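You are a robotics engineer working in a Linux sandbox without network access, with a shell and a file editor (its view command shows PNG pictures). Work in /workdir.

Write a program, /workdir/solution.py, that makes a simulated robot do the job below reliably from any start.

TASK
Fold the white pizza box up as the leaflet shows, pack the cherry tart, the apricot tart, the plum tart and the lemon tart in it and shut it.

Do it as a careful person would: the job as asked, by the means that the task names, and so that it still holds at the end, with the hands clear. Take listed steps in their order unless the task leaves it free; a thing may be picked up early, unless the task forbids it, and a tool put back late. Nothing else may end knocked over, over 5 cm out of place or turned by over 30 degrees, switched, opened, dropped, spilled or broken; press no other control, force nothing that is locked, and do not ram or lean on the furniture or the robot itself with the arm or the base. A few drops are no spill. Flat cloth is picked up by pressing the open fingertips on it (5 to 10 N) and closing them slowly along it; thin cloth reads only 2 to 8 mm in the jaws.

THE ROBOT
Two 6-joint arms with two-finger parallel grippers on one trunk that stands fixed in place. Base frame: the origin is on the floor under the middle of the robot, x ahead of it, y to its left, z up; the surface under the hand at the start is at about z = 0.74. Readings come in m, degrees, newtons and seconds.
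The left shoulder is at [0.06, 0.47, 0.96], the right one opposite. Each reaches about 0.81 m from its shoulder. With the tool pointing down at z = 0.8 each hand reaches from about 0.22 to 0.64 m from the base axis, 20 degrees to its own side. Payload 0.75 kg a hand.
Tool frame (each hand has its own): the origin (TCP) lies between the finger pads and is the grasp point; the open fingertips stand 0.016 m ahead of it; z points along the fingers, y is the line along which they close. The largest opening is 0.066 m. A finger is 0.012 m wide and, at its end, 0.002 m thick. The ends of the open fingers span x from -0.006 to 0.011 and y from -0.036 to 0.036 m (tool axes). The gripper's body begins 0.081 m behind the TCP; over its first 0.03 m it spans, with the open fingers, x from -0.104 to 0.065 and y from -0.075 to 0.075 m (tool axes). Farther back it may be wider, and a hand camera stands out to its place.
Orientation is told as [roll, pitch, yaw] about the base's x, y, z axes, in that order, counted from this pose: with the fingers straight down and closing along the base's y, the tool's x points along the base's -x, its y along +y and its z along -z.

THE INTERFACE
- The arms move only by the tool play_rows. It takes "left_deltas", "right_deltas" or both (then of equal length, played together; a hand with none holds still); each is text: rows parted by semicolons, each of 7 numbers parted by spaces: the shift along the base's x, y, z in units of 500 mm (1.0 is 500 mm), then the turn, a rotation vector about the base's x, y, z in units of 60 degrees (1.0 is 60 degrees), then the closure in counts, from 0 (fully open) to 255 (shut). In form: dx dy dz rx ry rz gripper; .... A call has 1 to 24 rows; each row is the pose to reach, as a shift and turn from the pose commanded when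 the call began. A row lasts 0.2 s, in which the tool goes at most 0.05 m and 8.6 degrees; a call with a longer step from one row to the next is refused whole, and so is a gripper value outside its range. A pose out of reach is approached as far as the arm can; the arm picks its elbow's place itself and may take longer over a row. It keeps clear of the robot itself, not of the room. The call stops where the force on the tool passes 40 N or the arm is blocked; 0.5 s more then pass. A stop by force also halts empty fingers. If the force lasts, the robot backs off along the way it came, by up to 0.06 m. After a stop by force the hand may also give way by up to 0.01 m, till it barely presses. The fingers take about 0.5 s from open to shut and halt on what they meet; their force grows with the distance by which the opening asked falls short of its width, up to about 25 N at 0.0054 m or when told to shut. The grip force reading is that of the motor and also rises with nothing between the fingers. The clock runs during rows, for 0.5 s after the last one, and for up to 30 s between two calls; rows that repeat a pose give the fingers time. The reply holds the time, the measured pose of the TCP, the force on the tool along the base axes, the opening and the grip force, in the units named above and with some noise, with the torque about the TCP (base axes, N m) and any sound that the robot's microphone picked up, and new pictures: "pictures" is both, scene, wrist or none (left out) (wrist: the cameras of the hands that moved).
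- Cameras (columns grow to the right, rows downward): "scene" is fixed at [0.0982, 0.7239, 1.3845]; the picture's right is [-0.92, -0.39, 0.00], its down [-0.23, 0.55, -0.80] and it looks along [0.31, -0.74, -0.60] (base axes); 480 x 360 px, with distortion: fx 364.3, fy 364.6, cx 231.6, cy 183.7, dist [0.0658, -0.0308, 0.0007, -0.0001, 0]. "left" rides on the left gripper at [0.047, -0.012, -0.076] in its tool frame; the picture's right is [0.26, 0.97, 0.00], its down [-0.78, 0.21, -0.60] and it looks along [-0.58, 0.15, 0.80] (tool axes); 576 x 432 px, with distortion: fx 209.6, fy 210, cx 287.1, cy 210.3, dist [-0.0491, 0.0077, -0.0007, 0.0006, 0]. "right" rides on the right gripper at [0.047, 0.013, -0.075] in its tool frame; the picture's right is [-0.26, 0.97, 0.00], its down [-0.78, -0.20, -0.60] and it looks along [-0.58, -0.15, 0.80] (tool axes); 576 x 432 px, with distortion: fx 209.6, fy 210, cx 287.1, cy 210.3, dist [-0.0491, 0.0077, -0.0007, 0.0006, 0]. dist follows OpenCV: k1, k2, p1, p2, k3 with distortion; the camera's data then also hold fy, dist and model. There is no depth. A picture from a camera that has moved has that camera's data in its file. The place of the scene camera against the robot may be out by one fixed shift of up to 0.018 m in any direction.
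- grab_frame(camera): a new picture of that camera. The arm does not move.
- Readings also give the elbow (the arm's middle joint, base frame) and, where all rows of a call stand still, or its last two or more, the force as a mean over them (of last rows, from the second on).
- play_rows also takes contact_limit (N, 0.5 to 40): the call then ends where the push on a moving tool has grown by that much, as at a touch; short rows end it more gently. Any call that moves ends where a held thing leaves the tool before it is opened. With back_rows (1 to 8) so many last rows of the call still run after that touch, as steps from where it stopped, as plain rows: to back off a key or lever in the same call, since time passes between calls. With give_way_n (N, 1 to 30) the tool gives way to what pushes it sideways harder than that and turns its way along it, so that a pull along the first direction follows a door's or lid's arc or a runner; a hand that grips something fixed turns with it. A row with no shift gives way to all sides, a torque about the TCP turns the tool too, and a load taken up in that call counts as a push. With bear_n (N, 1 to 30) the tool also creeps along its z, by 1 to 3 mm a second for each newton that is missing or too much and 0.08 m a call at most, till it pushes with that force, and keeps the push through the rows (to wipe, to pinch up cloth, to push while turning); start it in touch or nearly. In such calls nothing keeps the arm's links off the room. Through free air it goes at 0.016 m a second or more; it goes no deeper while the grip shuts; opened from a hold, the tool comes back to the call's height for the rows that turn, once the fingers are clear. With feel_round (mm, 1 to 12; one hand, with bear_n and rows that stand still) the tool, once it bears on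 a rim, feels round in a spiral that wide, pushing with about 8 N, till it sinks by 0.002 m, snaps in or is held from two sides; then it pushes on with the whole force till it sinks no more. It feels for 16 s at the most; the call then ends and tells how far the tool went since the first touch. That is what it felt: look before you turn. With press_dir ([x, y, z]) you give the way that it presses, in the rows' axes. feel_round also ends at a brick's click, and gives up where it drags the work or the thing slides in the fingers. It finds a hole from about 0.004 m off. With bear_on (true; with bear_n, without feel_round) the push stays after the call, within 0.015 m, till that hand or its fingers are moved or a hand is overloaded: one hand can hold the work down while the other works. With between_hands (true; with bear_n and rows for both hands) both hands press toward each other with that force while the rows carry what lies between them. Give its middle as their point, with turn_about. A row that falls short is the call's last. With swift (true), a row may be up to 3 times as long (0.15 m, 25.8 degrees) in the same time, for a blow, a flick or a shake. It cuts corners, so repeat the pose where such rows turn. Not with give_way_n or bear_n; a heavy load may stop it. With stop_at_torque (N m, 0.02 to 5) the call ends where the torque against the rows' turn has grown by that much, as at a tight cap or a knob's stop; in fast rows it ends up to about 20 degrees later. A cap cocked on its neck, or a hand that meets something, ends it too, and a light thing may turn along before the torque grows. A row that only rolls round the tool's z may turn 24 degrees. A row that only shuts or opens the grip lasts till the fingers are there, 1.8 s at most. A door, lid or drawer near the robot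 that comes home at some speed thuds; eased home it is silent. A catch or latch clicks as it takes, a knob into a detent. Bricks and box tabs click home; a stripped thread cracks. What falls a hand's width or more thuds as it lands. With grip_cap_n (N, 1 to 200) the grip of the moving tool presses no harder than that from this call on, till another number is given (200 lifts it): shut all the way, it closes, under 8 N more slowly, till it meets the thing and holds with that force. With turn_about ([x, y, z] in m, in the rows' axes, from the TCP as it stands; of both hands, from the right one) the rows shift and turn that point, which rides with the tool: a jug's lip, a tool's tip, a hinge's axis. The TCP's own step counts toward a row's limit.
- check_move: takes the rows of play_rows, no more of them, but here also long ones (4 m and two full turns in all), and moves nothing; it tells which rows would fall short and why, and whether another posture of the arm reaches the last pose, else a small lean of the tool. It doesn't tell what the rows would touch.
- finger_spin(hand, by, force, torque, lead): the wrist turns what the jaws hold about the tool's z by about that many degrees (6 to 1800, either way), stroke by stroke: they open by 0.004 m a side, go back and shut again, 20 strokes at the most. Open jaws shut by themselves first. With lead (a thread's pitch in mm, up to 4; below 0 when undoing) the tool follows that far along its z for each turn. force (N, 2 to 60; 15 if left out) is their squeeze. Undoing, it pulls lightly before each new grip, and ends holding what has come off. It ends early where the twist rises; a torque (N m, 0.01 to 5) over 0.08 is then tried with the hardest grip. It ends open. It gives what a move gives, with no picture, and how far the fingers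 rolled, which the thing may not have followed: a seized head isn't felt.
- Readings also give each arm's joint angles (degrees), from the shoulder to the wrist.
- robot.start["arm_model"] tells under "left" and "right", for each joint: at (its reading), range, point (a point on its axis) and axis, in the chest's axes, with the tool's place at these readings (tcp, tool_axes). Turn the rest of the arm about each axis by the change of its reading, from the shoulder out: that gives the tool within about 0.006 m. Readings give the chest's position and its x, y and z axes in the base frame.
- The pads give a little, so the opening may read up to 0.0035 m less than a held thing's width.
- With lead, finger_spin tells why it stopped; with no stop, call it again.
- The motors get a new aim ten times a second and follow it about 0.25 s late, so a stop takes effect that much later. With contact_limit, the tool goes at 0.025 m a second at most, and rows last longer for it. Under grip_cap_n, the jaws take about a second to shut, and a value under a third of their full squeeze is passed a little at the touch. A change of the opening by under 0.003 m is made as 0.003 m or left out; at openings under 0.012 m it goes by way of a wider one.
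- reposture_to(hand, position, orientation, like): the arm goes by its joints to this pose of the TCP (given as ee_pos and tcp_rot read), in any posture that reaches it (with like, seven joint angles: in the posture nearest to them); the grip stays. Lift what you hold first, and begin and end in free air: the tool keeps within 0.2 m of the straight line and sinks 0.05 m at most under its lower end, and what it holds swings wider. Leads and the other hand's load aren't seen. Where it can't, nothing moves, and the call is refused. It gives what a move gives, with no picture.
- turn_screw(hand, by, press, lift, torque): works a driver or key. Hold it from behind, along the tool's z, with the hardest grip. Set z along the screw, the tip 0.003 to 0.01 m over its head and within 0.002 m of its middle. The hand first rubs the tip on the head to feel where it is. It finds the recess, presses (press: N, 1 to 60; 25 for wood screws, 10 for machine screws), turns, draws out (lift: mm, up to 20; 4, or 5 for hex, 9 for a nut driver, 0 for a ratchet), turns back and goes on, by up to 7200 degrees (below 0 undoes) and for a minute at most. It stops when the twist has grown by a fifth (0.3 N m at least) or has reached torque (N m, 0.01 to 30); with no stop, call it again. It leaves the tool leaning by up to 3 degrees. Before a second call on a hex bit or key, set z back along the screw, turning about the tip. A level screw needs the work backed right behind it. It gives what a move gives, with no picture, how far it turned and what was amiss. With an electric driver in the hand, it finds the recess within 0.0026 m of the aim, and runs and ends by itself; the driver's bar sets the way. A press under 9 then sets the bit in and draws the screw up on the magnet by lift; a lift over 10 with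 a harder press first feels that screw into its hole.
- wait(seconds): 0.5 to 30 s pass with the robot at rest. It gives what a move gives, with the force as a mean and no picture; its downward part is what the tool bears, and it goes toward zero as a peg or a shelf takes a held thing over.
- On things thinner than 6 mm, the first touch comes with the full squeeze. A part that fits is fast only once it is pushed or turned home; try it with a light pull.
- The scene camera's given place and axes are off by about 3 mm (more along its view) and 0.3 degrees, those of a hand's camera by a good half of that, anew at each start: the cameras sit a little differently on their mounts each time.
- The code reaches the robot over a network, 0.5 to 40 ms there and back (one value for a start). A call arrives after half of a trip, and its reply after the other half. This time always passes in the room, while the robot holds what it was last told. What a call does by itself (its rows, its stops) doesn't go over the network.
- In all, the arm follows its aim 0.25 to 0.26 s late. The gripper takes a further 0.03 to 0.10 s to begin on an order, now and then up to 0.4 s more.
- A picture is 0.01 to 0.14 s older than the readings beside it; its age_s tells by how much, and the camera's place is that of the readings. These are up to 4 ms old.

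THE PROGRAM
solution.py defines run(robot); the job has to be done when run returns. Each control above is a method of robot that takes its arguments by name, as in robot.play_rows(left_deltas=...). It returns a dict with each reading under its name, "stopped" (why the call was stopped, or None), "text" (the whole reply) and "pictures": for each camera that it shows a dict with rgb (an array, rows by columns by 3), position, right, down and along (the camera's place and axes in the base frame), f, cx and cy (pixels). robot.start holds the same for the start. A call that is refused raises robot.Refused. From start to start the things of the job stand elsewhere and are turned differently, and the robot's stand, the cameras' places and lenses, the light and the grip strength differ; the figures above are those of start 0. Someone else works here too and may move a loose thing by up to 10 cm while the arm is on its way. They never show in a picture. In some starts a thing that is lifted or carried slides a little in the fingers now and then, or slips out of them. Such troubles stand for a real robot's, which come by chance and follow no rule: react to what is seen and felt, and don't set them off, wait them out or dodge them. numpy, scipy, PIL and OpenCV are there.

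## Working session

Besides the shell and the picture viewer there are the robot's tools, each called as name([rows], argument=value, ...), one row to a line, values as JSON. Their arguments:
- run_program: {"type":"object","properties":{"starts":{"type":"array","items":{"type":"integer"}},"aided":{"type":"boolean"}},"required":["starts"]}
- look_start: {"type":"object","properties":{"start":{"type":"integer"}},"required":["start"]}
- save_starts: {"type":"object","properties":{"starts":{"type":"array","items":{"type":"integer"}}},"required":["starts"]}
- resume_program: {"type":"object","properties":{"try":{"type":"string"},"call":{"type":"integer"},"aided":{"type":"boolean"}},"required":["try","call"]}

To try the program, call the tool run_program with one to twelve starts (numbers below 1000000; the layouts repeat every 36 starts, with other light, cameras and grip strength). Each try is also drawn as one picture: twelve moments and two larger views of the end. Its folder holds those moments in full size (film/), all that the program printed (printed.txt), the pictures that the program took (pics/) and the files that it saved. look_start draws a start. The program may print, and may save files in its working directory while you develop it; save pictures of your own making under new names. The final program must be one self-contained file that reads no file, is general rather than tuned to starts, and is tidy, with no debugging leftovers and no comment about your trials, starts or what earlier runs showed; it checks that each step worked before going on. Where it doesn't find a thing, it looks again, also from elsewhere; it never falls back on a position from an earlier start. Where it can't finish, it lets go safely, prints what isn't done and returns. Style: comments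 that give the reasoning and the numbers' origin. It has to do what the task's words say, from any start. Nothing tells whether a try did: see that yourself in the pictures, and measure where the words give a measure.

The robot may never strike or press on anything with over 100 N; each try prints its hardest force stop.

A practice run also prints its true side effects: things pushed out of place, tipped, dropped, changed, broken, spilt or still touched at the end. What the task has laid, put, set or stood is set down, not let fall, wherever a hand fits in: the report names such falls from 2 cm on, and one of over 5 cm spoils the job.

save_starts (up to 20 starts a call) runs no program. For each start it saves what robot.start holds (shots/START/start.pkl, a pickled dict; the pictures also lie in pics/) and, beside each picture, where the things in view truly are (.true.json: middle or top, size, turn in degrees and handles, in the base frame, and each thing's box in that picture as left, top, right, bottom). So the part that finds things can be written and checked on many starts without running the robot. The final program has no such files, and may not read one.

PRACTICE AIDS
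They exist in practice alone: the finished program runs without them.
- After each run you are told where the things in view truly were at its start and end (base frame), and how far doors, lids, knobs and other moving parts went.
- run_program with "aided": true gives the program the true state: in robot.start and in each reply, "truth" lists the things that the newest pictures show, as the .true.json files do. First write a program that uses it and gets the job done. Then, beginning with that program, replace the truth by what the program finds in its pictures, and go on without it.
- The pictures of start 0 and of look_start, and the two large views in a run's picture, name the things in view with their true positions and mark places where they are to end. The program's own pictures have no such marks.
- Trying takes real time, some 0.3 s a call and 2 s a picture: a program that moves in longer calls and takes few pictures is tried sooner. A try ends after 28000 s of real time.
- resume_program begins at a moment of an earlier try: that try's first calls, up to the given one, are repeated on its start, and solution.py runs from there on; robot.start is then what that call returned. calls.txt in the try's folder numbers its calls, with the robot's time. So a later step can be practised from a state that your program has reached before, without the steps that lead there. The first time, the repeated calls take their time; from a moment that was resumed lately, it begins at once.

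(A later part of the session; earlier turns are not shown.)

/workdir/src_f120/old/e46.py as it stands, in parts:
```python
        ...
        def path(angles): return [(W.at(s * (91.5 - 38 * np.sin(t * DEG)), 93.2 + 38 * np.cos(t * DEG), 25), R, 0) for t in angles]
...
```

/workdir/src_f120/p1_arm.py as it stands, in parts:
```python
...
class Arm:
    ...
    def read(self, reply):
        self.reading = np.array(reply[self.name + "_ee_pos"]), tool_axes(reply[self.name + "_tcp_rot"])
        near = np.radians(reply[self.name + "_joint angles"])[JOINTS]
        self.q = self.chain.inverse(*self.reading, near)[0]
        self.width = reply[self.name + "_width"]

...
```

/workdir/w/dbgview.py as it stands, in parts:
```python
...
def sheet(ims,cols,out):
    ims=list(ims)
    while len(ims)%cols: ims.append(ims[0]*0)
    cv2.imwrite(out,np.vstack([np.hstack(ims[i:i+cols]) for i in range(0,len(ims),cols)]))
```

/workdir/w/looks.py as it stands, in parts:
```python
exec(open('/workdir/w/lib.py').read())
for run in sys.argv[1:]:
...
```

run_program(starts=[36,37,38,39,40,41,42,43,44,45,46,47])

```text
start 36: the program ran to its end; ended at 1307 s after 780 calls; force stops 0; side effects: none; picture: runs/120_start36/film.png
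truly, at the start (base frame, m): white pizza box middle [0.393, 0.02, 0.741], turned 28.0 degrees; cherry tart middle [0.42, 0.368, 0.751], turned 51.0 degrees; white pizza box inside top [0.392, 0.022, 0.743], turned 28.0 degrees; apricot tart middle [0.357, -0.462, 0.751], turned -123.0 degrees; plum tart middle [0.512, 0.344, 0.751], turned -88.0 degrees; lemon tart middle [0.502, -0.327, 0.751], turned -112.0 degrees; white pizza box back wall middle [0.335, 0.127, 0.741], turned to -0.0 degrees (shut 90.0, open 0.0); white pizza box left back ear middle [0.234, 0.072, 0.741], turned to 0.0 degrees (shut 90.0, open 0.0); white pizza box right back ear middle [0.437, 0.181, 0.741], turned to 0.0 degrees (shut 90.0, open 0.0); white pizza box lid middle [0.281, 0.229, 0.741], turned to 0.0 degrees (shut 90.0, open 0.0); white pizza box left side middle [0.291, -0.034, 0.741], turned to 0.0 degrees (shut 90.0, open 0.0); white pizza box left lid wing middle [0.186, 0.181, 0.741], turned to 0.0 degrees (shut 90.0, open 0.0); white pizza box right side middle [0.495, 0.075, 0.741], turned to 0.0 degrees (shut 90.0, open 0.0); white pizza box right lid wing middle [0.372, 0.282, 0.741], turned to 0.0 degrees (shut 90.0, open 0.0); white pizza box lid flap middle [0.228, 0.326, 0.741], turned to 0.0 degrees (shut 90.0, open 0.0); white pizza box front wall middle [0.45, -0.086, 0.741], turned to -0.0 degrees (shut 90.0, open 0.0)
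truly, at the end (base frame, m): white pizza box inside top [0.406, -0.043, 0.743], turned -1.0 degrees; white pizza box wall top middle [0.404, -0.138, 0.79], turned to 83.9 degrees (shut 90.0, open 0.0); white pizza box front wall middle [0.404, -0.141, 0.766], turned to 89.4 degrees (shut 90.0, open 0.0); white pizza box inner wall middle [0.405, -0.134, 0.767], turned to 95.2 degrees (shut 90.0, open 0.0)
truly, parts that move: white pizza box back wall turns from 90 (shut) to 0 (open) degrees: -0 at the start, -0.6 to 90.5 on the way, 87.5 at the end; white pizza box left back ear turns from 90 (shut) to 0 (open) degrees: 0 at the start, -8.8 to 166.5 on the way, 89.6 at the end; white pizza box right back ear turns from 90 (shut) to 0 (open) degrees: 0 at the start, -7.7 to 168.2 on the way, 89.6 at the end; white pizza box lid turns from 90 (shut) to 0 (open) degrees: 0 at the start, -1.4 to 94.5 on the way, 94.5 at the end; white pizza box left side turns from 90 (shut) to 0 (open) degrees: 0 at the start, 0 to 141 on the way, 89.6 at the end; white pizza box left lid wing turns from 90 (shut) to 0 (open) degrees: 0 at the start, 0 to 160.4 on the way, 87.8 at the end; white pizza box right side turns from 90 (shut) to 0 (open) degrees: 0 at the start, 0 to 140.8 on the way, 89.6 at the end; white pizza box right lid wing turns from 90 (shut) to 0 (open) degrees: 0 at the start, 0 to 158.6 on the way, 87.8 at the end
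While placing the blank: the lemon tart has been moved.
While raising the sides: the box has slid from its station.
The box is folded, packed and shut.

start 37: the program ran to its end; ended at 1336 s after 782 calls; force stops 1, the hardest at 40 N; side effects: none; picture: runs/120_start37/film.png
truly, at the start (base frame, m): white pizza box middle [0.447, 0.033, 0.741], turned -12.0 degrees; cherry tart middle [0.525, 0.469, 0.751], turned 136.0 degrees; white pizza box inside top [0.447, 0.035, 0.743], turned -12.0 degrees; apricot tart middle [0.427, -0.367, 0.751], turned -85.0 degrees; plum tart middle [0.663, 0.479, 0.751], turned 150.0 degrees; lemon tart middle [0.674, -0.166, 0.751], turned -100.0 degrees; white pizza box left front ear middle [0.309, -0.062, 0.741], turned to -0.0 degrees (shut 90.0, open 0.0); white pizza box wall top middle [0.416, -0.111, 0.741], turned to -0.0 degrees (shut 90.0, open 0.0); white pizza box front wall middle [0.422, -0.085, 0.741], turned to -0.0 degrees (shut 90.0, open 0.0); white pizza box inner wall middle [0.411, -0.138, 0.741], turned to 0.0 degrees (shut 90.0, open 0.0); white pizza box left side middle [0.334, 0.057, 0.741], turned to 0.0 degrees (shut 90.0, open 0.0); white pizza box right front ear middle [0.535, -0.11, 0.741], turned to -0.0 degrees (shut 90.0, open 0.0); white pizza box left back ear middle [0.359, 0.175, 0.741], turned to 0.0 degrees (shut 90.0, open 0.0); white pizza box right side middle [0.56, 0.009, 0.741], turned to 0.0 degrees (shut 90.0, open 0.0); white pizza box left lid wing middle [0.393, 0.29, 0.741], turned to 0.0 degrees (shut 90.0, open 0.0); white pizza box back wall middle [0.472, 0.152, 0.741], turned to -0.0 degrees (shut 90.0, open 0.0)
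truly, at the end (base frame, m): white pizza box inside top [0.42, -0.042, 0.743], turned -2.0 degrees; white pizza box wall top middle [0.417, -0.138, 0.79], turned to 84.1 degrees (shut 90.0, open 0.0); white pizza box front wall middle [0.416, -0.141, 0.766], turned to 89.4 degrees (shut 90.0, open 0.0); white pizza box inner wall middle [0.417, -0.134, 0.767], turned to 95.0 degrees (shut 90.0, open 0.0)
truly, parts that move: white pizza box left front ear turns from 90 (shut) to 0 (open) degrees: -0 at the start, -9.1 to 149 on the way, 89.6 at the end; white pizza box wall top turns from 90 (shut) to 0 (open) degrees: -0 at the start, -0.2 to 107.3 on the way, 84.1 at the end; white pizza box front wall turns from 90 (shut) to 0 (open) degrees: -0 at the start, -0.2 to 91.5 on the way, 89.4 at the end; white pizza box inner wall turns from 90 (shut) to 0 (open) degrees: 0 at the start, 0 to 109.4 on the way, 95 at the end; white pizza box left side turns from 90 (shut) to 0 (open) degrees: 0 at the start, 0 to 141.7 on the way, 89.5 at the end; white pizza box right front ear turns from 90 (shut) to 0 (open) degrees: -0 at the start, -8.3 to 148.9 on the way, 89.6 at the end; white pizza box left back ear turns from 90 (shut) to 0 (open) degrees: 0 at the start, -9.2 to 169.5 on the way, 89.4 at the end; white pizza box right side turns from 90 (shut) to 0 (open) degrees: 0 at the start, 0 to 141 on the way, 89.5 at the end
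While raising the sides: the box has slid from its station.
While bending the wing-: stopped in row 5 (left hand): the force on the tool passed its limit at 40 N (the readings are from after the stop); the commanded pose is now the measured one.
The box is folded, packed and shut.

start 38: the program ran to its end; ended at 1346 s after 798 calls; force stops 0; side effects: none; picture: runs/120_start38/film.png
truly, at the start (base frame, m): white pizza box middle [0.36, -0.073, 0.741], turned -30.0 degrees; cherry tart middle [0.381, 0.299, 0.751], turned -134.0 degrees; white pizza box inside top [0.36, -0.071, 0.743], turned -30.0 degrees; apricot tart middle [0.424, -0.364, 0.751], turned -151.0 degrees; plum tart middle [0.563, 0.414, 0.751], turned 55.0 degrees; lemon tart middle [0.577, -0.314, 0.751], turned 36.0 degrees; white pizza box left back ear middle [0.321, 0.089, 0.741], turned to 0.0 degrees (shut 90.0, open 0.0); white pizza box back wall middle [0.421, 0.031, 0.741], turned to -0.0 degrees (shut 90.0, open 0.0); white pizza box left lid wing middle [0.389, 0.187, 0.741], turned to 0.0 degrees (shut 90.0, open 0.0); white pizza box left side middle [0.26, -0.014, 0.741], turned to 0.0 degrees (shut 90.0, open 0.0); white pizza box lid middle [0.479, 0.131, 0.741], turned to 0.0 degrees (shut 90.0, open 0.0); white pizza box front wall middle [0.299, -0.177, 0.741], turned to -0.0 degrees (shut 90.0, open 0.0); white pizza box wall top middle [0.285, -0.201, 0.741], turned to -0.0 degrees (shut 90.0, open 0.0); white pizza box inner wall middle [0.271, -0.224, 0.741], turned to 0.0 degrees (shut 90.0, open 0.0); white pizza box right front ear middle [0.397, -0.237, 0.741], turned to -0.0 degrees (shut 90.0, open 0.0); white pizza box right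 back ear middle [0.52, -0.028, 0.741], turned to 0.0 degrees (shut 90.0, open 0.0)
truly, at the end (base frame, m): white pizza box inside top [0.408, -0.032, 0.743], turned 0.0 degrees; white pizza box wall top middle [0.407, -0.127, 0.79], turned to 83.6 degrees (shut 90.0, open 0.0); white pizza box front wall middle [0.407, -0.131, 0.766], turned to 89.4 degrees (shut 90.0, open 0.0); white pizza box inner wall middle [0.407, -0.124, 0.767], turned to 95.5 degrees (shut 90.0, open 0.0); white pizza box back wall middle [0.409, 0.064, 0.766], turned to 87.5 degrees (shut 90.0, open 0.0)
truly, parts that move: white pizza box left back ear turns from 90 (shut) to 0 (open) degrees: 0 at the start, -8.9 to 162.6 on the way, 89.6 at the end; white pizza box back wall turns from 90 (shut) to 0 (open) degrees: -0 at the start, -0.5 to 90.5 on the way, 87.5 at the end; white pizza box left lid wing turns from 90 (shut) to 0 (open) degrees: 0 at the start, 0 to 159.6 on the way, 87.8 at the end; white pizza box left side turns from 90 (shut) to 0 (open) degrees: 0 at the start, 0 to 141.1 on the way, 89.6 at the end; white pizza box lid turns from 90 (shut) to 0 (open) degrees: 0 at the start, -1.4 to 94.6 on the way, 94.6 at the end; white pizza box front wall turns from 90 (shut) to 0 (open) degrees: -0 at the start, -0.2 to 91.3 on the way, 89.4 at the end; white pizza box wall top turns from 90 (shut) to 0 (open) degrees: -0 at the start, -0.2 to 105.7 on the way, 83.6 at the end; white pizza box inner wall turns from 90 (shut) to 0 (open) degrees: 0 at the start, 0 to 109 on the way, 95.5 at the end
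While placing the blank: the cherry tart has been moved.
While raising the sides: the box has slid from its station.
The box is folded, packed and shut.

start 39: the program ran to its end; ended at 1388 s after 841 calls; force stops 0; side effects: none; picture: runs/120_start39/film.png
truly, at the start (base frame, m): white pizza box middle [0.461, -0.013, 0.741], turned 8.0 degrees; cherry tart middle [0.581, 0.374, 0.751], turned 50.0 degrees; white pizza box inside top [0.461, -0.011, 0.743], turned 8.0 degrees; apricot tart middle [0.477, -0.272, 0.751], turned -24.0 degrees; plum tart middle [0.632, 0.461, 0.751], turned 91.0 degrees; lemon tart middle [0.484, -0.391, 0.751], turned 107.0 degrees; white pizza box left front ear middle [0.365, -0.151, 0.741], turned to -0.0 degrees (shut 90.0, open 0.0); white pizza box left side middle [0.347, -0.03, 0.741], turned to 0.0 degrees (shut 90.0, open 0.0); white pizza box front wall middle [0.479, -0.132, 0.741], turned to -0.0 degrees (shut 90.0, open 0.0); white pizza box wall top middle [0.483, -0.16, 0.741], turned to -0.0 degrees (shut 90.0, open 0.0); white pizza box left lid wing middle [0.322, 0.208, 0.741], turned to 0.0 degrees (shut 90.0, open 0.0); white pizza box inner wall middle [0.487, -0.186, 0.741], turned to 0.0 degrees (shut 90.0, open 0.0); white pizza box left back ear middle [0.33, 0.089, 0.741], turned to 0.0 degrees (shut 90.0, open 0.0); white pizza box lid middle [0.427, 0.221, 0.741], turned to 0.0 degrees (shut 90.0, open 0.0); white pizza box back wall middle [0.444, 0.107, 0.741], turned to -0.0 degrees (shut 90.0, open 0.0); white pizza box lid flap middle [0.411, 0.331, 0.741], turned to 0.0 degrees (shut 90.0, open 0.0)
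truly, at the end (base frame, m): white pizza box inside top [0.419, -0.042, 0.743], turned -6.0 degrees; white pizza box wall top middle [0.409, -0.137, 0.79], turned to 85.5 degrees (shut 90.0, open 0.0); white pizza box front wall middle [0.409, -0.14, 0.766], turned to 89.4 degrees (shut 90.0, open 0.0); white pizza box inner wall middle [0.41, -0.133, 0.766], turned to 93.7 degrees (shut 90.0, open 0.0)
truly, parts that move: white pizza box left front ear turns from 90 (shut) to 0 (open) degrees: -0 at the start, -7.5 to 149.2 on the way, 89.6 at the end; white pizza box left side turns from 90 (shut) to 0 (open) degrees: 0 at the start, 0 to 140.3 on the way, 89.6 at the end; white pizza box front wall turns from 90 (shut) to 0 (open) degrees: -0 at the start, -0.2 to 90.7 on the way, 89.4 at the end; white pizza box wall top turns from 90 (shut) to 0 (open) degrees: -0 at the start, -0.7 to 108 on the way, 85.5 at the end; white pizza box left lid wing turns from 90 (shut) to 0 (open) degrees: 0 at the start, 0 to 158.6 on the way, 87.8 at the end; white pizza box inner wall turns from 90 (shut) to 0 (open) degrees: 0 at the start, 0 to 108.8 on the way, 93.7 at the end; white pizza box left back ear turns from 90 (shut) to 0 (open) degrees: 0 at the start, -7.6 to 164.1 on the way, 89.5 at the end; white pizza box lid turns from 90 (shut) to 0 (open) degrees: 0 at the start, -1 to 94.6 on the way, 94.6 at the end
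While placing the blank: the cherry tart has been moved.
While raising the sides: the box has slid from its station.
While folding the lid's wings: the box has slid from its station.
The box is folded, packed and shut.

start 40: the program ran to its end; ended at 1325 s after 807 calls; force stops 2, the hardest at 40 N; side effects: none; picture: runs/120_start40/film.png
truly, at the start (base frame, m): white pizza box middle [0.496, -0.003, 0.741], turned 8.0 degrees; cherry tart middle [0.523, 0.461, 0.751], turned 177.0 degrees; white pizza box inside top [0.496, -0.001, 0.743], turned 8.0 degrees; apricot tart middle [0.556, -0.356, 0.751], turned -143.0 degrees; plum tart middle [0.663, 0.294, 0.751], turned -128.0 degrees; lemon tart middle [0.61, -0.462, 0.751], turned 8.0 degrees; white pizza box left lid wing middle [0.359, 0.22, 0.741], turned to 0.0 degrees (shut 90.0, open 0.0); white pizza box left front ear middle [0.399, -0.14, 0.741], turned to -0.0 degrees (shut 90.0, open 0.0); white pizza box left back ear middle [0.365, 0.1, 0.741], turned to 0.0 degrees (shut 90.0, open 0.0); white pizza box lid middle [0.464, 0.231, 0.741], turned to 0.0 degrees (shut 90.0, open 0.0); white pizza box back wall middle [0.48, 0.117, 0.741], turned to -0.0 degrees (shut 90.0, open 0.0); white pizza box left side middle [0.382, -0.019, 0.741], turned to 0.0 degrees (shut 90.0, open 0.0); white pizza box lid flap middle [0.449, 0.341, 0.741], turned to 0.0 degrees (shut 90.0, open 0.0); white pizza box front wall middle [0.513, -0.122, 0.741], turned to -0.0 degrees (shut 90.0, open 0.0); white pizza box wall top middle [0.517, -0.15, 0.741], turned to -0.0 degrees (shut 90.0, open 0.0); white pizza box inner wall middle [0.52, -0.176, 0.741], turned to 0.0 degrees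 (shut 90.0, open 0.0)
truly, at the end (base frame, m): white pizza box inside top [0.417, -0.033, 0.743], turned -3.0 degrees; white pizza box wall top middle [0.411, -0.128, 0.79], turned to 83.8 degrees (shut 90.0, open 0.0); white pizza box front wall middle [0.411, -0.131, 0.766], turned to 89.4 degrees (shut 90.0, open 0.0); white pizza box inner wall middle [0.411, -0.124, 0.767], turned to 95.4 degrees (shut 90.0, open 0.0)
truly, parts that move: white pizza box left lid wing turns from 90 (shut) to 0 (open) degrees: 0 at the start, 0 to 159 on the way, 87.8 at the end; white pizza box left front ear turns from 90 (shut) to 0 (open) degrees: -0 at the start, -8.4 to 148.7 on the way, 89.6 at the end; white pizza box left back ear turns from 90 (shut) to 0 (open) degrees: 0 at the start, -8.5 to 162 on the way, 90 at the end; white pizza box lid turns from 90 (shut) to 0 (open) degrees: 0 at the start, -4.1 to 94.5 on the way, 94.5 at the end; white pizza box back wall turns from 90 (shut) to 0 (open) degrees: -0 at the start, -2.2 to 90.5 on the way, 87.5 at the end; white pizza box left side turns from 90 (shut) to 0 (open) degrees: 0 at the start, 0 to 141.1 on the way, 89.6 at the end; white pizza box lid flap turns from 90 (shut) to 0 (open) degrees: 0 at the start, 0 to 106.6 on the way, 85.1 at the end; white pizza box front wall turns from 90 (shut) to 0 (open) degrees: -0 at the start, -0.2 to 91.4 on the way, 89.4 at the end
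While folding the back ears in: stopped in row 11 (left hand): the force on the tool passed its limit at 40 N (the readings are from after the stop); the commanded pose is now the measured one.
While bending the wing+: stopped in row 1 (left hand): the force on the tool passed its limit at 40 N (the readings are from after the stop); the commanded pose is now the measured one.
While folding the lid's wings: the box has slid from its station.
The box is folded, packed and shut.

start 41: the program ran to its end; ended at 1286 s after 761 calls; force stops 0; side effects: none; picture: runs/120_start41/film.png
truly, at the start (base frame, m): white pizza box middle [0.338, -0.009, 0.741], turned 35.0 degrees; cherry tart middle [0.242, 0.395, 0.751], turned -3.0 degrees; white pizza box inside top [0.337, -0.008, 0.743], turned 35.0 degrees; apricot tart middle [0.34, -0.297, 0.751], turned 53.0 degrees; plum tart middle [0.381, 0.446, 0.751], turned -166.0 degrees; lemon tart middle [0.544, -0.215, 0.751], turned -90.0 degrees; white pizza box front wall middle [0.408, -0.108, 0.741], turned to -0.0 degrees (shut 90.0, open 0.0); white pizza box wall top middle [0.424, -0.13, 0.741], turned to -0.0 degrees (shut 90.0, open 0.0); white pizza box right lid wing middle [0.286, 0.247, 0.741], turned to 0.0 degrees (shut 90.0, open 0.0); white pizza box left side middle [0.244, -0.076, 0.741], turned to 0.0 degrees (shut 90.0, open 0.0); white pizza box left front ear middle [0.315, -0.176, 0.741], turned to -0.0 degrees (shut 90.0, open 0.0); white pizza box right back ear middle [0.363, 0.156, 0.741], turned to 0.0 degrees (shut 90.0, open 0.0); white pizza box inner wall middle [0.44, -0.152, 0.741], turned to 0.0 degrees (shut 90.0, open 0.0); white pizza box right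 side middle [0.433, 0.058, 0.741], turned to 0.0 degrees (shut 90.0, open 0.0); white pizza box right front ear middle [0.504, -0.042, 0.741], turned to -0.0 degrees (shut 90.0, open 0.0); white pizza box back wall middle [0.268, 0.089, 0.741], turned to -0.0 degrees (shut 90.0, open 0.0)
truly, at the end (base frame, m): white pizza box inside top [0.412, -0.038, 0.743], turned -4.0 degrees; white pizza box wall top middle [0.406, -0.133, 0.79], turned to 87.7 degrees (shut 90.0, open 0.0); white pizza box front wall middle [0.405, -0.136, 0.766], turned to 89.4 degrees (shut 90.0, open 0.0); white pizza box inner wall middle [0.406, -0.129, 0.766], turned to 91.4 degrees (shut 90.0, open 0.0); white pizza box lid flap middle [0.406, -0.125, 0.763], turned to 85.6 degrees (shut 90.0, open 0.0); pizza box leaflet middle [0.721, 0.174, 0.873], turned -85.0 degrees
truly, parts that move: white pizza box front wall turns from 90 (shut) to 0 (open) degrees: -0 at the start, -0.2 to 90.6 on the way, 89.4 at the end; white pizza box wall top turns from 90 (shut) to 0 (open) degrees: -0 at the start, -0.2 to 108.1 on the way, 87.7 at the end; white pizza box right lid wing turns from 90 (shut) to 0 (open) degrees: 0 at the start, 0 to 163.5 on the way, 88.3 at the end; white pizza box left side turns from 90 (shut) to 0 (open) degrees: 0 at the start, 0 to 141.2 on the way, 89.5 at the end; white pizza box left front ear turns from 90 (shut) to 0 (open) degrees: -0 at the start, -8.7 to 149.3 on the way, 89.6 at the end; white pizza box right back ear turns from 90 (shut) to 0 (open) degrees: 0 at the start, -7.9 to 169.1 on the way, 89.4 at the end; white pizza box inner wall turns from 90 (shut) to 0 (open) degrees: 0 at the start, 0 to 101.7 on the way, 91.4 at the end; white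 pizza box right side turns from 90 (shut) to 0 (open) degrees: 0 at the start, 0 to 140.5 on the way, 89.5 at the end
The box is folded, packed and shut.

start 42: the program ran to its end; ended at 1169 s after 682 calls; force stops 0; side effects: none; picture: runs/120_start42/film.png
truly, at the start (base frame, m): white pizza box middle [0.36, -0.021, 0.741], turned 14.0 degrees; cherry tart middle [0.297, 0.38, 0.751], turned -155.0 degrees; white pizza box inside top [0.36, -0.019, 0.743], turned 14.0 degrees; apricot tart middle [0.497, -0.394, 0.751], turned -89.0 degrees; plum tart middle [0.618, 0.338, 0.751], turned 84.0 degrees; lemon tart middle [0.584, -0.266, 0.751], turned 89.0 degrees; white pizza box back wall middle [0.332, 0.097, 0.741], turned to -0.0 degrees (shut 90.0, open 0.0); white pizza box lid middle [0.305, 0.209, 0.741], turned to 0.0 degrees (shut 90.0, open 0.0); white pizza box right back ear middle [0.444, 0.123, 0.741], turned to 0.0 degrees (shut 90.0, open 0.0); white pizza box left back ear middle [0.22, 0.069, 0.741], turned to 0.0 degrees (shut 90.0, open 0.0); white pizza box right lid wing middle [0.407, 0.237, 0.741], turned to 0.0 degrees (shut 90.0, open 0.0); white pizza box left lid wing middle [0.201, 0.187, 0.741], turned to 0.0 degrees (shut 90.0, open 0.0); white pizza box front wall middle [0.388, -0.138, 0.741], turned to -0.0 degrees (shut 90.0, open 0.0); white pizza box right side middle [0.473, 0.006, 0.741], turned to 0.0 degrees (shut 90.0, open 0.0); white pizza box left side middle [0.248, -0.048, 0.741], turned to 0.0 degrees (shut 90.0, open 0.0); white pizza box wall top middle [0.395, -0.165, 0.741], turned to -0.0 degrees (shut 90.0, open 0.0)
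truly, at the end (base frame, m): white pizza box inside top [0.412, -0.043, 0.743], turned -6.0 degrees; white pizza box wall top middle [0.403, -0.137, 0.79], turned to 83.1 degrees (shut 90.0, open 0.0); white pizza box front wall middle [0.403, -0.141, 0.766], turned to 89.4 degrees (shut 90.0, open 0.0); white pizza box inner wall middle [0.403, -0.134, 0.767], turned to 96.1 degrees (shut 90.0, open 0.0)
truly, parts that move: white pizza box back wall turns from 90 (shut) to 0 (open) degrees: -0 at the start, -0.6 to 90.5 on the way, 87.5 at the end; white pizza box lid turns from 90 (shut) to 0 (open) degrees: 0 at the start, -1.2 to 94.2 on the way, 94.2 at the end; white pizza box right back ear turns from 90 (shut) to 0 (open) degrees: 0 at the start, -7.8 to 169 on the way, 89.6 at the end; white pizza box left back ear turns from 90 (shut) to 0 (open) degrees: 0 at the start, -8.1 to 165.4 on the way, 89.6 at the end; white pizza box right lid wing turns from 90 (shut) to 0 (open) degrees: 0 at the start, 0 to 160 on the way, 87.8 at the end; white pizza box left lid wing turns from 90 (shut) to 0 (open) degrees: 0 at the start, 0 to 159.1 on the way, 87.8 at the end; white pizza box front wall turns from 90 (shut) to 0 (open) degrees: -0 at the start, -0.2 to 89.9 on the way, 89.4 at the end; white pizza box right side turns from 90 (shut) to 0 (open) degrees: 0 at the start, 0 to 140.5 on the way, 89.5 at the end
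While packing the plum tart: the plum tart has been moved.
The box is folded, packed and shut.

start 43: the program ran to its end; ended at 1217 s after 717 calls; force stops 0; side effects: none; picture: runs/120_start43/film.png
truly, at the start (base frame, m): white pizza box middle [0.466, 0.008, 0.741], turned -176.0 degrees; cherry tart middle [0.402, 0.375, 0.751], turned -140.0 degrees; white pizza box inside top [0.466, 0.006, 0.743], turned -176.0 degrees; apricot tart middle [0.303, -0.55, 0.751], turned 148.0 degrees; plum tart middle [0.541, 0.276, 0.751], turned 121.0 degrees; lemon tart middle [0.259, -0.217, 0.751], turned 74.0 degrees; white pizza box right front ear middle [0.342, 0.122, 0.741], turned to -0.0 degrees (shut 90.0, open 0.0); white pizza box front wall middle [0.458, 0.128, 0.741], turned to -0.0 degrees (shut 90.0, open 0.0); white pizza box right side middle [0.35, 0.0, 0.741], turned to 0.0 degrees (shut 90.0, open 0.0); white pizza box wall top middle [0.456, 0.155, 0.741], turned to -0.0 degrees (shut 90.0, open 0.0); white pizza box inner wall middle [0.454, 0.182, 0.741], turned to 0.0 degrees (shut 90.0, open 0.0); white pizza box left front ear middle [0.573, 0.137, 0.741], turned to -0.0 degrees (shut 90.0, open 0.0); white pizza box right back ear middle [0.358, -0.12, 0.741], turned to 0.0 degrees (shut 90.0, open 0.0); white pizza box left side middle [0.581, 0.015, 0.741], turned to 0.0 degrees (shut 90.0, open 0.0); white pizza box back wall middle [0.473, -0.113, 0.741], turned to -0.0 degrees (shut 90.0, open 0.0); white pizza box right lid wing middle [0.375, -0.238, 0.741], turned to 0.0 degrees (shut 90.0, open 0.0)
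truly, at the end (base frame, m): white pizza box middle [0.42, 0.039, 0.741], turned -179.0 degrees; white pizza box inside top [0.42, 0.038, 0.743], turned -179.0 degrees; white pizza box wall top middle [0.418, 0.133, 0.79], turned to 84.7 degrees (shut 90.0, open 0.0); white pizza box front wall middle [0.418, 0.136, 0.766], turned to 89.4 degrees (shut 90.0, open 0.0); white pizza box inner wall middle [0.418, 0.129, 0.767], turned to 94.4 degrees (shut 90.0, open 0.0); white pizza box back wall middle [0.423, -0.058, 0.766], turned to 87.8 degrees (shut 90.0, open 0.0)
truly, parts that move: white pizza box right front ear turns from 90 (shut) to 0 (open) degrees: -0 at the start, -7.6 to 149 on the way, 89.6 at the end; white pizza box front wall turns from 90 (shut) to 0 (open) degrees: -0 at the start, -0.2 to 90.4 on the way, 89.4 at the end; white pizza box right side turns from 90 (shut) to 0 (open) degrees: 0 at the start, 0 to 140.4 on the way, 89.6 at the end; white pizza box wall top turns from 90 (shut) to 0 (open) degrees: -0 at the start, -0.3 to 106.2 on the way, 84.7 at the end; white pizza box inner wall turns from 90 (shut) to 0 (open) degrees: 0 at the start, 0 to 110.2 on the way, 94.4 at the end; white pizza box left front ear turns from 90 (shut) to 0 (open) degrees: -0 at the start, -7.8 to 148.8 on the way, 89.6 at the end; white pizza box right back ear turns from 90 (shut) to 0 (open) degrees: 0 at the start, -7.7 to 166.3 on the way, 89.5 at the end; white pizza box left side turns from 90 (shut) to 0 (open) degrees: 0 at the start, 0 to 140.6 on the way, 89.6 at the end
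The box is folded, packed and shut.

start 44: the program ran to its end; ended at 1134 s after 675 calls; force stops 0; side effects: none; picture: runs/120_start44/film.png
truly, at the start (base frame, m): white pizza box middle [0.41, -0.125, 0.741], turned -2.0 degrees; cherry tart middle [0.361, 0.388, 0.751], turned -47.0 degrees; white pizza box inside top [0.41, -0.123, 0.743], turned -2.0 degrees; apricot tart middle [0.45, -0.415, 0.751], turned 57.0 degrees; plum tart middle [0.538, 0.393, 0.751], turned 169.0 degrees; lemon tart middle [0.56, -0.455, 0.751], turned -56.0 degrees; white pizza box left lid wing middle [0.313, 0.118, 0.741], turned to 0.0 degrees (shut 90.0, open 0.0); white pizza box lid middle [0.418, 0.111, 0.741], turned to 0.0 degrees (shut 90.0, open 0.0); white pizza box left back ear middle [0.299, -0.001, 0.741], turned to 0.0 degrees (shut 90.0, open 0.0); white pizza box back wall middle [0.414, -0.004, 0.741], turned to -0.0 degrees (shut 90.0, open 0.0); white pizza box lid flap middle [0.423, 0.222, 0.741], turned to 0.0 degrees (shut 90.0, open 0.0); white pizza box right lid wing middle [0.524, 0.11, 0.741], turned to 0.0 degrees (shut 90.0, open 0.0); white pizza box right back ear middle [0.529, -0.009, 0.741], turned to 0.0 degrees (shut 90.0, open 0.0); white pizza box left side middle [0.294, -0.121, 0.741], turned to 0.0 degrees (shut 90.0, open 0.0); white pizza box left front ear middle [0.289, -0.243, 0.741], turned to -0.0 degrees (shut 90.0, open 0.0); white pizza box front wall middle [0.405, -0.246, 0.741], turned to -0.0 degrees (shut 90.0, open 0.0)
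truly, at the end (base frame, m): white pizza box inside top [0.419, -0.042, 0.743], turned -3.0 degrees; white pizza box wall top middle [0.414, -0.138, 0.79], turned to 84.8 degrees (shut 90.0, open 0.0); white pizza box front wall middle [0.414, -0.141, 0.766], turned to 89.4 degrees (shut 90.0, open 0.0); white pizza box inner wall middle [0.414, -0.134, 0.767], turned to 94.3 degrees (shut 90.0, open 0.0)
truly, parts that move: white pizza box left lid wing turns from 90 (shut) to 0 (open) degrees: 0 at the start, 0 to 157.5 on the way, 87.8 at the end; white pizza box lid turns from 90 (shut) to 0 (open) degrees: 0 at the start, -1.3 to 94.6 on the way, 94.6 at the end; white pizza box left back ear turns from 90 (shut) to 0 (open) degrees: 0 at the start, -8.5 to 165.6 on the way, 89.5 at the end; white pizza box back wall turns from 90 (shut) to 0 (open) degrees: -0 at the start, -0.6 to 90.5 on the way, 87.5 at the end; white pizza box lid flap turns from 90 (shut) to 0 (open) degrees: 0 at the start, 0 to 104.5 on the way, 85.1 at the end; white pizza box right lid wing turns from 90 (shut) to 0 (open) degrees: 0 at the start, 0 to 156.2 on the way, 87.8 at the end; white pizza box right back ear turns from 90 (shut) to 0 (open) degrees: 0 at the start, -7.5 to 168.5 on the way, 89.5 at the end; white pizza box left side turns from 90 (shut) to 0 (open) degrees: 0 at the start, 0 to 140.9 on the way, 89.6 at the end
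While packing the cherry tart: the cherry tart has been moved.
The box is folded, packed and shut.

start 45: the program ran to its end; ended at 1568 s after 973 calls; force stops 1, the hardest at 40 N; side effects: none; picture: runs/120_start45/film.png
truly, at the start (base frame, m): white pizza box middle [0.467, -0.075, 0.741], turned 30.0 degrees; cherry tart middle [0.284, 0.322, 0.751], turned -102.0 degrees; white pizza box inside top [0.466, -0.074, 0.743], turned 30.0 degrees; apricot tart middle [0.272, -0.454, 0.751], turned -13.0 degrees; plum tart middle [0.498, 0.282, 0.751], turned 88.0 degrees; lemon tart middle [0.567, -0.411, 0.751], turned -80.0 degrees; white pizza box lid middle [0.347, 0.129, 0.741], turned to 0.0 degrees (shut 90.0, open 0.0); white pizza box left lid wing middle [0.254, 0.078, 0.741], turned to 0.0 degrees (shut 90.0, open 0.0); white pizza box back wall middle [0.406, 0.029, 0.741], turned to -0.0 degrees (shut 90.0, open 0.0); white pizza box left front ear middle [0.429, -0.239, 0.741], turned to -0.0 degrees (shut 90.0, open 0.0); white pizza box right lid wing middle [0.437, 0.185, 0.741], turned to 0.0 degrees (shut 90.0, open 0.0); white pizza box lid flap middle [0.291, 0.224, 0.741], turned to 0.0 degrees (shut 90.0, open 0.0); white pizza box left back ear middle [0.306, -0.03, 0.741], turned to 0.0 degrees (shut 90.0, open 0.0); white pizza box inner wall middle [0.555, -0.226, 0.741], turned to 0.0 degrees (shut 90.0, open 0.0); white pizza box right back ear middle [0.505, 0.087, 0.741], turned to 0.0 degrees (shut 90.0, open 0.0); white pizza box wall top middle [0.542, -0.203, 0.741], turned to -0.0 degrees (shut 90.0, open 0.0)
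truly, at the end (base frame, m): white pizza box inside top [0.435, -0.04, 0.743], turned -3.0 degrees; white pizza box wall top middle [0.43, -0.135, 0.79], turned to 82.9 degrees (shut 90.0, open 0.0); white pizza box front wall middle [0.43, -0.138, 0.766], turned to 89.4 degrees (shut 90.0, open 0.0); white pizza box inner wall middle [0.43, -0.131, 0.767], turned to 96.2 degrees (shut 90.0, open 0.0); white pizza box back wall middle [0.44, 0.056, 0.766], turned to 87.5 degrees (shut 90.0, open 0.0)
truly, parts that move: white pizza box lid turns from 90 (shut) to 0 (open) degrees: 0 at the start, -1.3 to 94.6 on the way, 94.6 at the end; white pizza box left lid wing turns from 90 (shut) to 0 (open) degrees: 0 at the start, 0 to 161.5 on the way, 88.4 at the end; white pizza box back wall turns from 90 (shut) to 0 (open) degrees: -0 at the start, -0.6 to 90.5 on the way, 87.5 at the end; white pizza box left front ear turns from 90 (shut) to 0 (open) degrees: -0 at the start, -12.9 to 148.1 on the way, 89.6 at the end; white pizza box right lid wing turns from 90 (shut) to 0 (open) degrees: 0 at the start, 0 to 161 on the way, 87.8 at the end; white pizza box lid flap turns from 90 (shut) to 0 (open) degrees: 0 at the start, 0 to 104.5 on the way, 85.2 at the end; white pizza box left back ear turns from 90 (shut) to 0 (open) degrees: 0 at the start, -12.9 to 165.8 on the way, 89.6 at the end; white pizza box inner wall turns from 90 (shut) to 0 (open) degrees: 0 at the start, 0 to 110.3 on the way, 96.2 at the end
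While raising the sides: the box has slid from its station.
While folding the lid's wings: the box has slid from its station.
While folding the lid's wings: stopped in row 18 (right hand): the force on the tool passed its limit at 40 N (the readings are from after the stop); the commanded pose is now the measured one.
The box is folded, packed and shut.

start 46: the program ran to its end; ended at 1170 s after 686 calls; force stops 0; side effects: none; picture: runs/120_start46/film.png
truly, at the start (base frame, m): white pizza box middle [0.432, -0.053, 0.741], turned 10.0 degrees; cherry tart middle [0.443, 0.393, 0.751], turned 131.0 degrees; white pizza box inside top [0.432, -0.051, 0.743], turned 10.0 degrees; apricot tart middle [0.433, -0.469, 0.751], turned 135.0 degrees; plum tart middle [0.68, 0.245, 0.751], turned -71.0 degrees; lemon tart middle [0.567, -0.39, 0.751], turned -132.0 degrees; white pizza box wall top middle [0.459, -0.199, 0.741], turned to -0.0 degrees (shut 90.0, open 0.0); white pizza box inner wall middle [0.463, -0.225, 0.741], turned to 0.0 degrees (shut 90.0, open 0.0); white pizza box left back ear middle [0.297, 0.045, 0.741], turned to 0.0 degrees (shut 90.0, open 0.0); white pizza box back wall middle [0.411, 0.066, 0.741], turned to -0.0 degrees (shut 90.0, open 0.0); white pizza box front wall middle [0.454, -0.172, 0.741], turned to -0.0 degrees (shut 90.0, open 0.0); white pizza box left front ear middle [0.34, -0.194, 0.741], turned to -0.0 degrees (shut 90.0, open 0.0); white pizza box left lid wing middle [0.286, 0.164, 0.741], turned to 0.0 degrees (shut 90.0, open 0.0); white pizza box lid middle [0.39, 0.18, 0.741], turned to 0.0 degrees (shut 90.0, open 0.0); white pizza box left side middle [0.318, -0.073, 0.741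], turned to 0.0 degrees (shut 90.0, open 0.0); white pizza box right front ear middle [0.568, -0.153, 0.741], turned to -0.0 degrees (shut 90.0, open 0.0)
truly, at the end (base frame, m): white pizza box inside top [0.41, -0.045, 0.743], turned -4.0 degrees; white pizza box wall top middle [0.404, -0.14, 0.79], turned to 84.4 degrees (shut 90.0, open 0.0); white pizza box front wall middle [0.404, -0.143, 0.766], turned to 89.5 degrees (shut 90.0, open 0.0); white pizza box inner wall middle [0.404, -0.136, 0.767], turned to 95.4 degrees (shut 90.0, open 0.0)
truly, parts that move: white pizza box wall top turns from 90 (shut) to 0 (open) degrees: -0 at the start, -0.5 to 108.7 on the way, 84.4 at the end; white pizza box inner wall turns from 90 (shut) to 0 (open) degrees: 0 at the start, 0 to 109.3 on the way, 95.4 at the end; white pizza box left back ear turns from 90 (shut) to 0 (open) degrees: 0 at the start, -8.4 to 163.9 on the way, 89.5 at the end; white pizza box back wall turns from 90 (shut) to 0 (open) degrees: -0 at the start, -1.8 to 90.5 on the way, 87.5 at the end; white pizza box front wall turns from 90 (shut) to 0 (open) degrees: -0 at the start, -0.2 to 91.4 on the way, 89.5 at the end; white pizza box left front ear turns from 90 (shut) to 0 (open) degrees: -0 at the start, -8.3 to 147 on the way, 89.6 at the end; white pizza box left lid wing turns from 90 (shut) to 0 (open) degrees: 0 at the start, 0 to 159.2 on the way, 87.8 at the end; white pizza box lid turns from 90 (shut) to 0 (open) degrees: 0 at the start, -3.6 to 94.3 on the way, 94.3 at the end
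While folding the lid's wings: the box has slid from its station.
The box is folded, packed and shut.

start 47: the program ran to its end; ended at 1382 s after 823 calls; force stops 0; side effects: none; picture: runs/120_start47/film.png
truly, at the start (base frame, m): white pizza box middle [0.327, -0.037, 0.741], turned 29.0 degrees; cherry tart middle [0.229, 0.396, 0.751], turned 72.0 degrees; white pizza box inside top [0.326, -0.035, 0.743], turned 29.0 degrees; apricot tart middle [0.435, -0.352, 0.751], turned -98.0 degrees; plum tart middle [0.385, 0.301, 0.751], turned -84.0 degrees; lemon tart middle [0.341, -0.356, 0.751], turned 24.0 degrees; white pizza box inner wall middle [0.412, -0.19, 0.741], turned to 0.0 degrees (shut 90.0, open 0.0); white pizza box wall top middle [0.399, -0.166, 0.741], turned to -0.0 degrees (shut 90.0, open 0.0); white pizza box front wall middle [0.386, -0.143, 0.741], turned to -0.0 degrees (shut 90.0, open 0.0); white pizza box right back ear middle [0.37, 0.124, 0.741], turned to 0.0 degrees (shut 90.0, open 0.0); white pizza box right front ear middle [0.488, -0.088, 0.741], turned to -0.0 degrees (shut 90.0, open 0.0); white pizza box left front ear middle [0.286, -0.2, 0.741], turned to -0.0 degrees (shut 90.0, open 0.0); white pizza box back wall middle [0.269, 0.069, 0.741], turned to -0.0 degrees (shut 90.0, open 0.0); white pizza box right lid wing middle [0.304, 0.224, 0.741], turned to 0.0 degrees (shut 90.0, open 0.0); white pizza box right side middle [0.429, 0.019, 0.741], turned to 0.0 degrees (shut 90.0, open 0.0); white pizza box lid middle [0.213, 0.17, 0.741], turned to -0.0 degrees (shut 90.0, open 0.0)
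truly, at the end (base frame, m): white pizza box inside top [0.419, -0.039, 0.743], turned -2.0 degrees; white pizza box wall top middle [0.415, -0.134, 0.79], turned to 86.1 degrees (shut 90.0, open 0.0); white pizza box front wall middle [0.415, -0.137, 0.766], turned to 89.5 degrees (shut 90.0, open 0.0); white pizza box inner wall middle [0.415, -0.131, 0.766], turned to 94.1 degrees (shut 90.0, open 0.0)
truly, parts that move: white pizza box inner wall turns from 90 (shut) to 0 (open) degrees: 0 at the start, 0 to 109.3 on the way, 94.1 at the end; white pizza box wall top turns from 90 (shut) to 0 (open) degrees: -0 at the start, -0.5 to 106.2 on the way, 86.1 at the end; white pizza box front wall turns from 90 (shut) to 0 (open) degrees: -0 at the start, -0.2 to 89.9 on the way, 89.5 at the end; white pizza box right back ear turns from 90 (shut) to 0 (open) degrees: 0 at the start, -7.8 to 168.8 on the way, 89.5 at the end; white pizza box right front ear turns from 90 (shut) to 0 (open) degrees: -0 at the start, -7.8 to 148.3 on the way, 89.6 at the end; white pizza box left front ear turns from 90 (shut) to 0 (open) degrees: -0 at the start, -9 to 148 on the way, 89.6 at the end; white pizza box back wall turns from 90 (shut) to 0 (open) degrees: -0 at the start, -0.6 to 90.5 on the way, 87.5 at the end; white pizza box right lid wing turns from 90 (shut) to 0 (open) degrees: 0 at the start, 0 to 158.6 on the way, 87.8 at the end
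While raising the sides: the box has slid from its station.
The box is folded, packed and shut.
```

```bash
cd /workdir; ls runs/120_start36 runs/120_start36/film; ls runs/120_start36/pics | tail -8; ls runs/120_start36/pics | wc -l; tail -5 runs/120_start36/calls.txt
```

```text
runs/120_start36:
calls.txt
film
film.png
pics
printed.txt
solution.py

runs/120_start36/film:
00_0s.png
01_36s.png
02_107s.png
03_177s.png
04_278s.png
05_409s.png
06_628s.png
07_761s.png
08_939s.png
09_1114s.png
10_1259s.png
11_1307s.png
827_right.json
827_right.png
828_scene.json
828_scene.png
829_left.json
829_left.png
830_right.json
830_right.png
344
776 1299.0 s grab_frame
777 1302.0 s play_rows
778 1304.1 s play_rows
779 1305.7 s reposture_to
780 1307.1 s reposture_to
```

View /workdir/runs/120_start45/film.png

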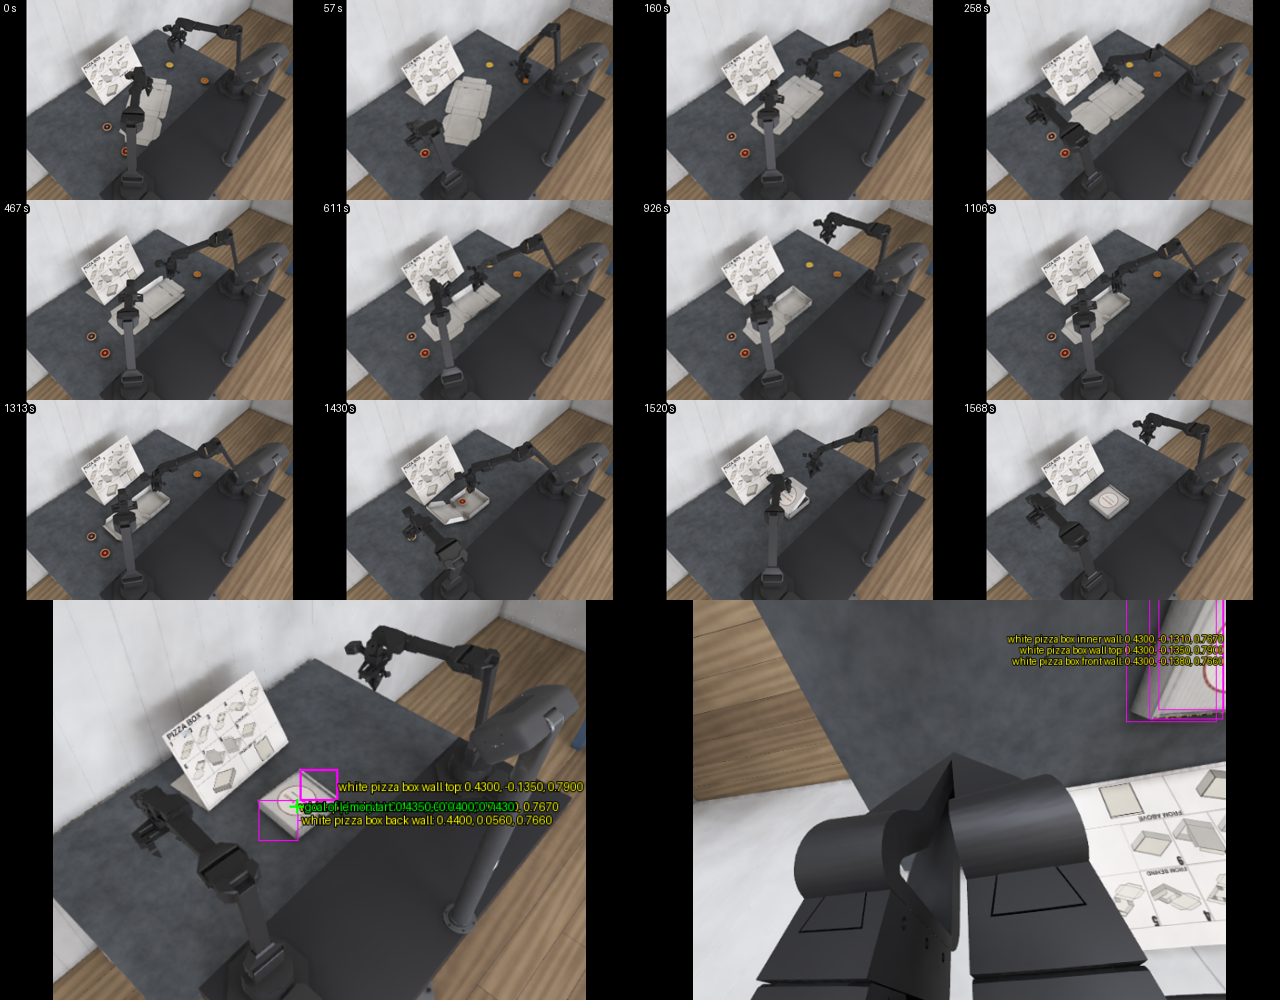

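```bash
cd /workdir && cat > w/sheet.py <<'EOF'
exec(open('/workdir/w/lib.py').read())
import os
# sheet.py RUN : for each try, the hand picture that shows most tarts late on (packed) and the last close view
rows=[]
for d in sorted(glob.glob('/workdir/runs/%s_*'%sys.argv[1]),key=lambda s:int(s.split('start')[1])):
    fs=sorted(glob.glob(d+'/pics/*.png'),key=lambda f:int(os.path.basename(f).split('_')[0]))
    hand=[f for f in fs if 'scene' not in f]
    def warm(f):
        im=cv2.imread(f).astype(np.float32); w=(im[...,2]-im[...,0])/(im.sum(2)+30)
        return (w[:300,120:460]>0.25).sum()
    late=hand[-12:]
    # the packed view: the one taken from before the box just before the lid is lowered, or the last put
    best=max(late[:9],key=warm)
    flip='43' in d or int(d.split('start')[1])%36==7
    last=[f for f in hand if ('left' if flip else 'right') in f][-1]
    ims=[cv2.resize(cv2.imread(f),(320,240),interpolation=cv2.INTER_AREA) for f in (best,last)]
    cv2.putText(ims[0],d.split('_')[-1],(3,14),0,0.5,(0,255,255),1)
    rows.append(np.hstack(ims))
while len(rows)%2: rows.append(np.zeros_like(rows[0]))
cv2.imwrite('/workdir/w/sheet.png',np.vstack([np.hstack(rows[i:i+2]) for i in range(0,len(rows),2)]))
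EOF
python3 w/sheet.py 120
```

```text
(no output)
```

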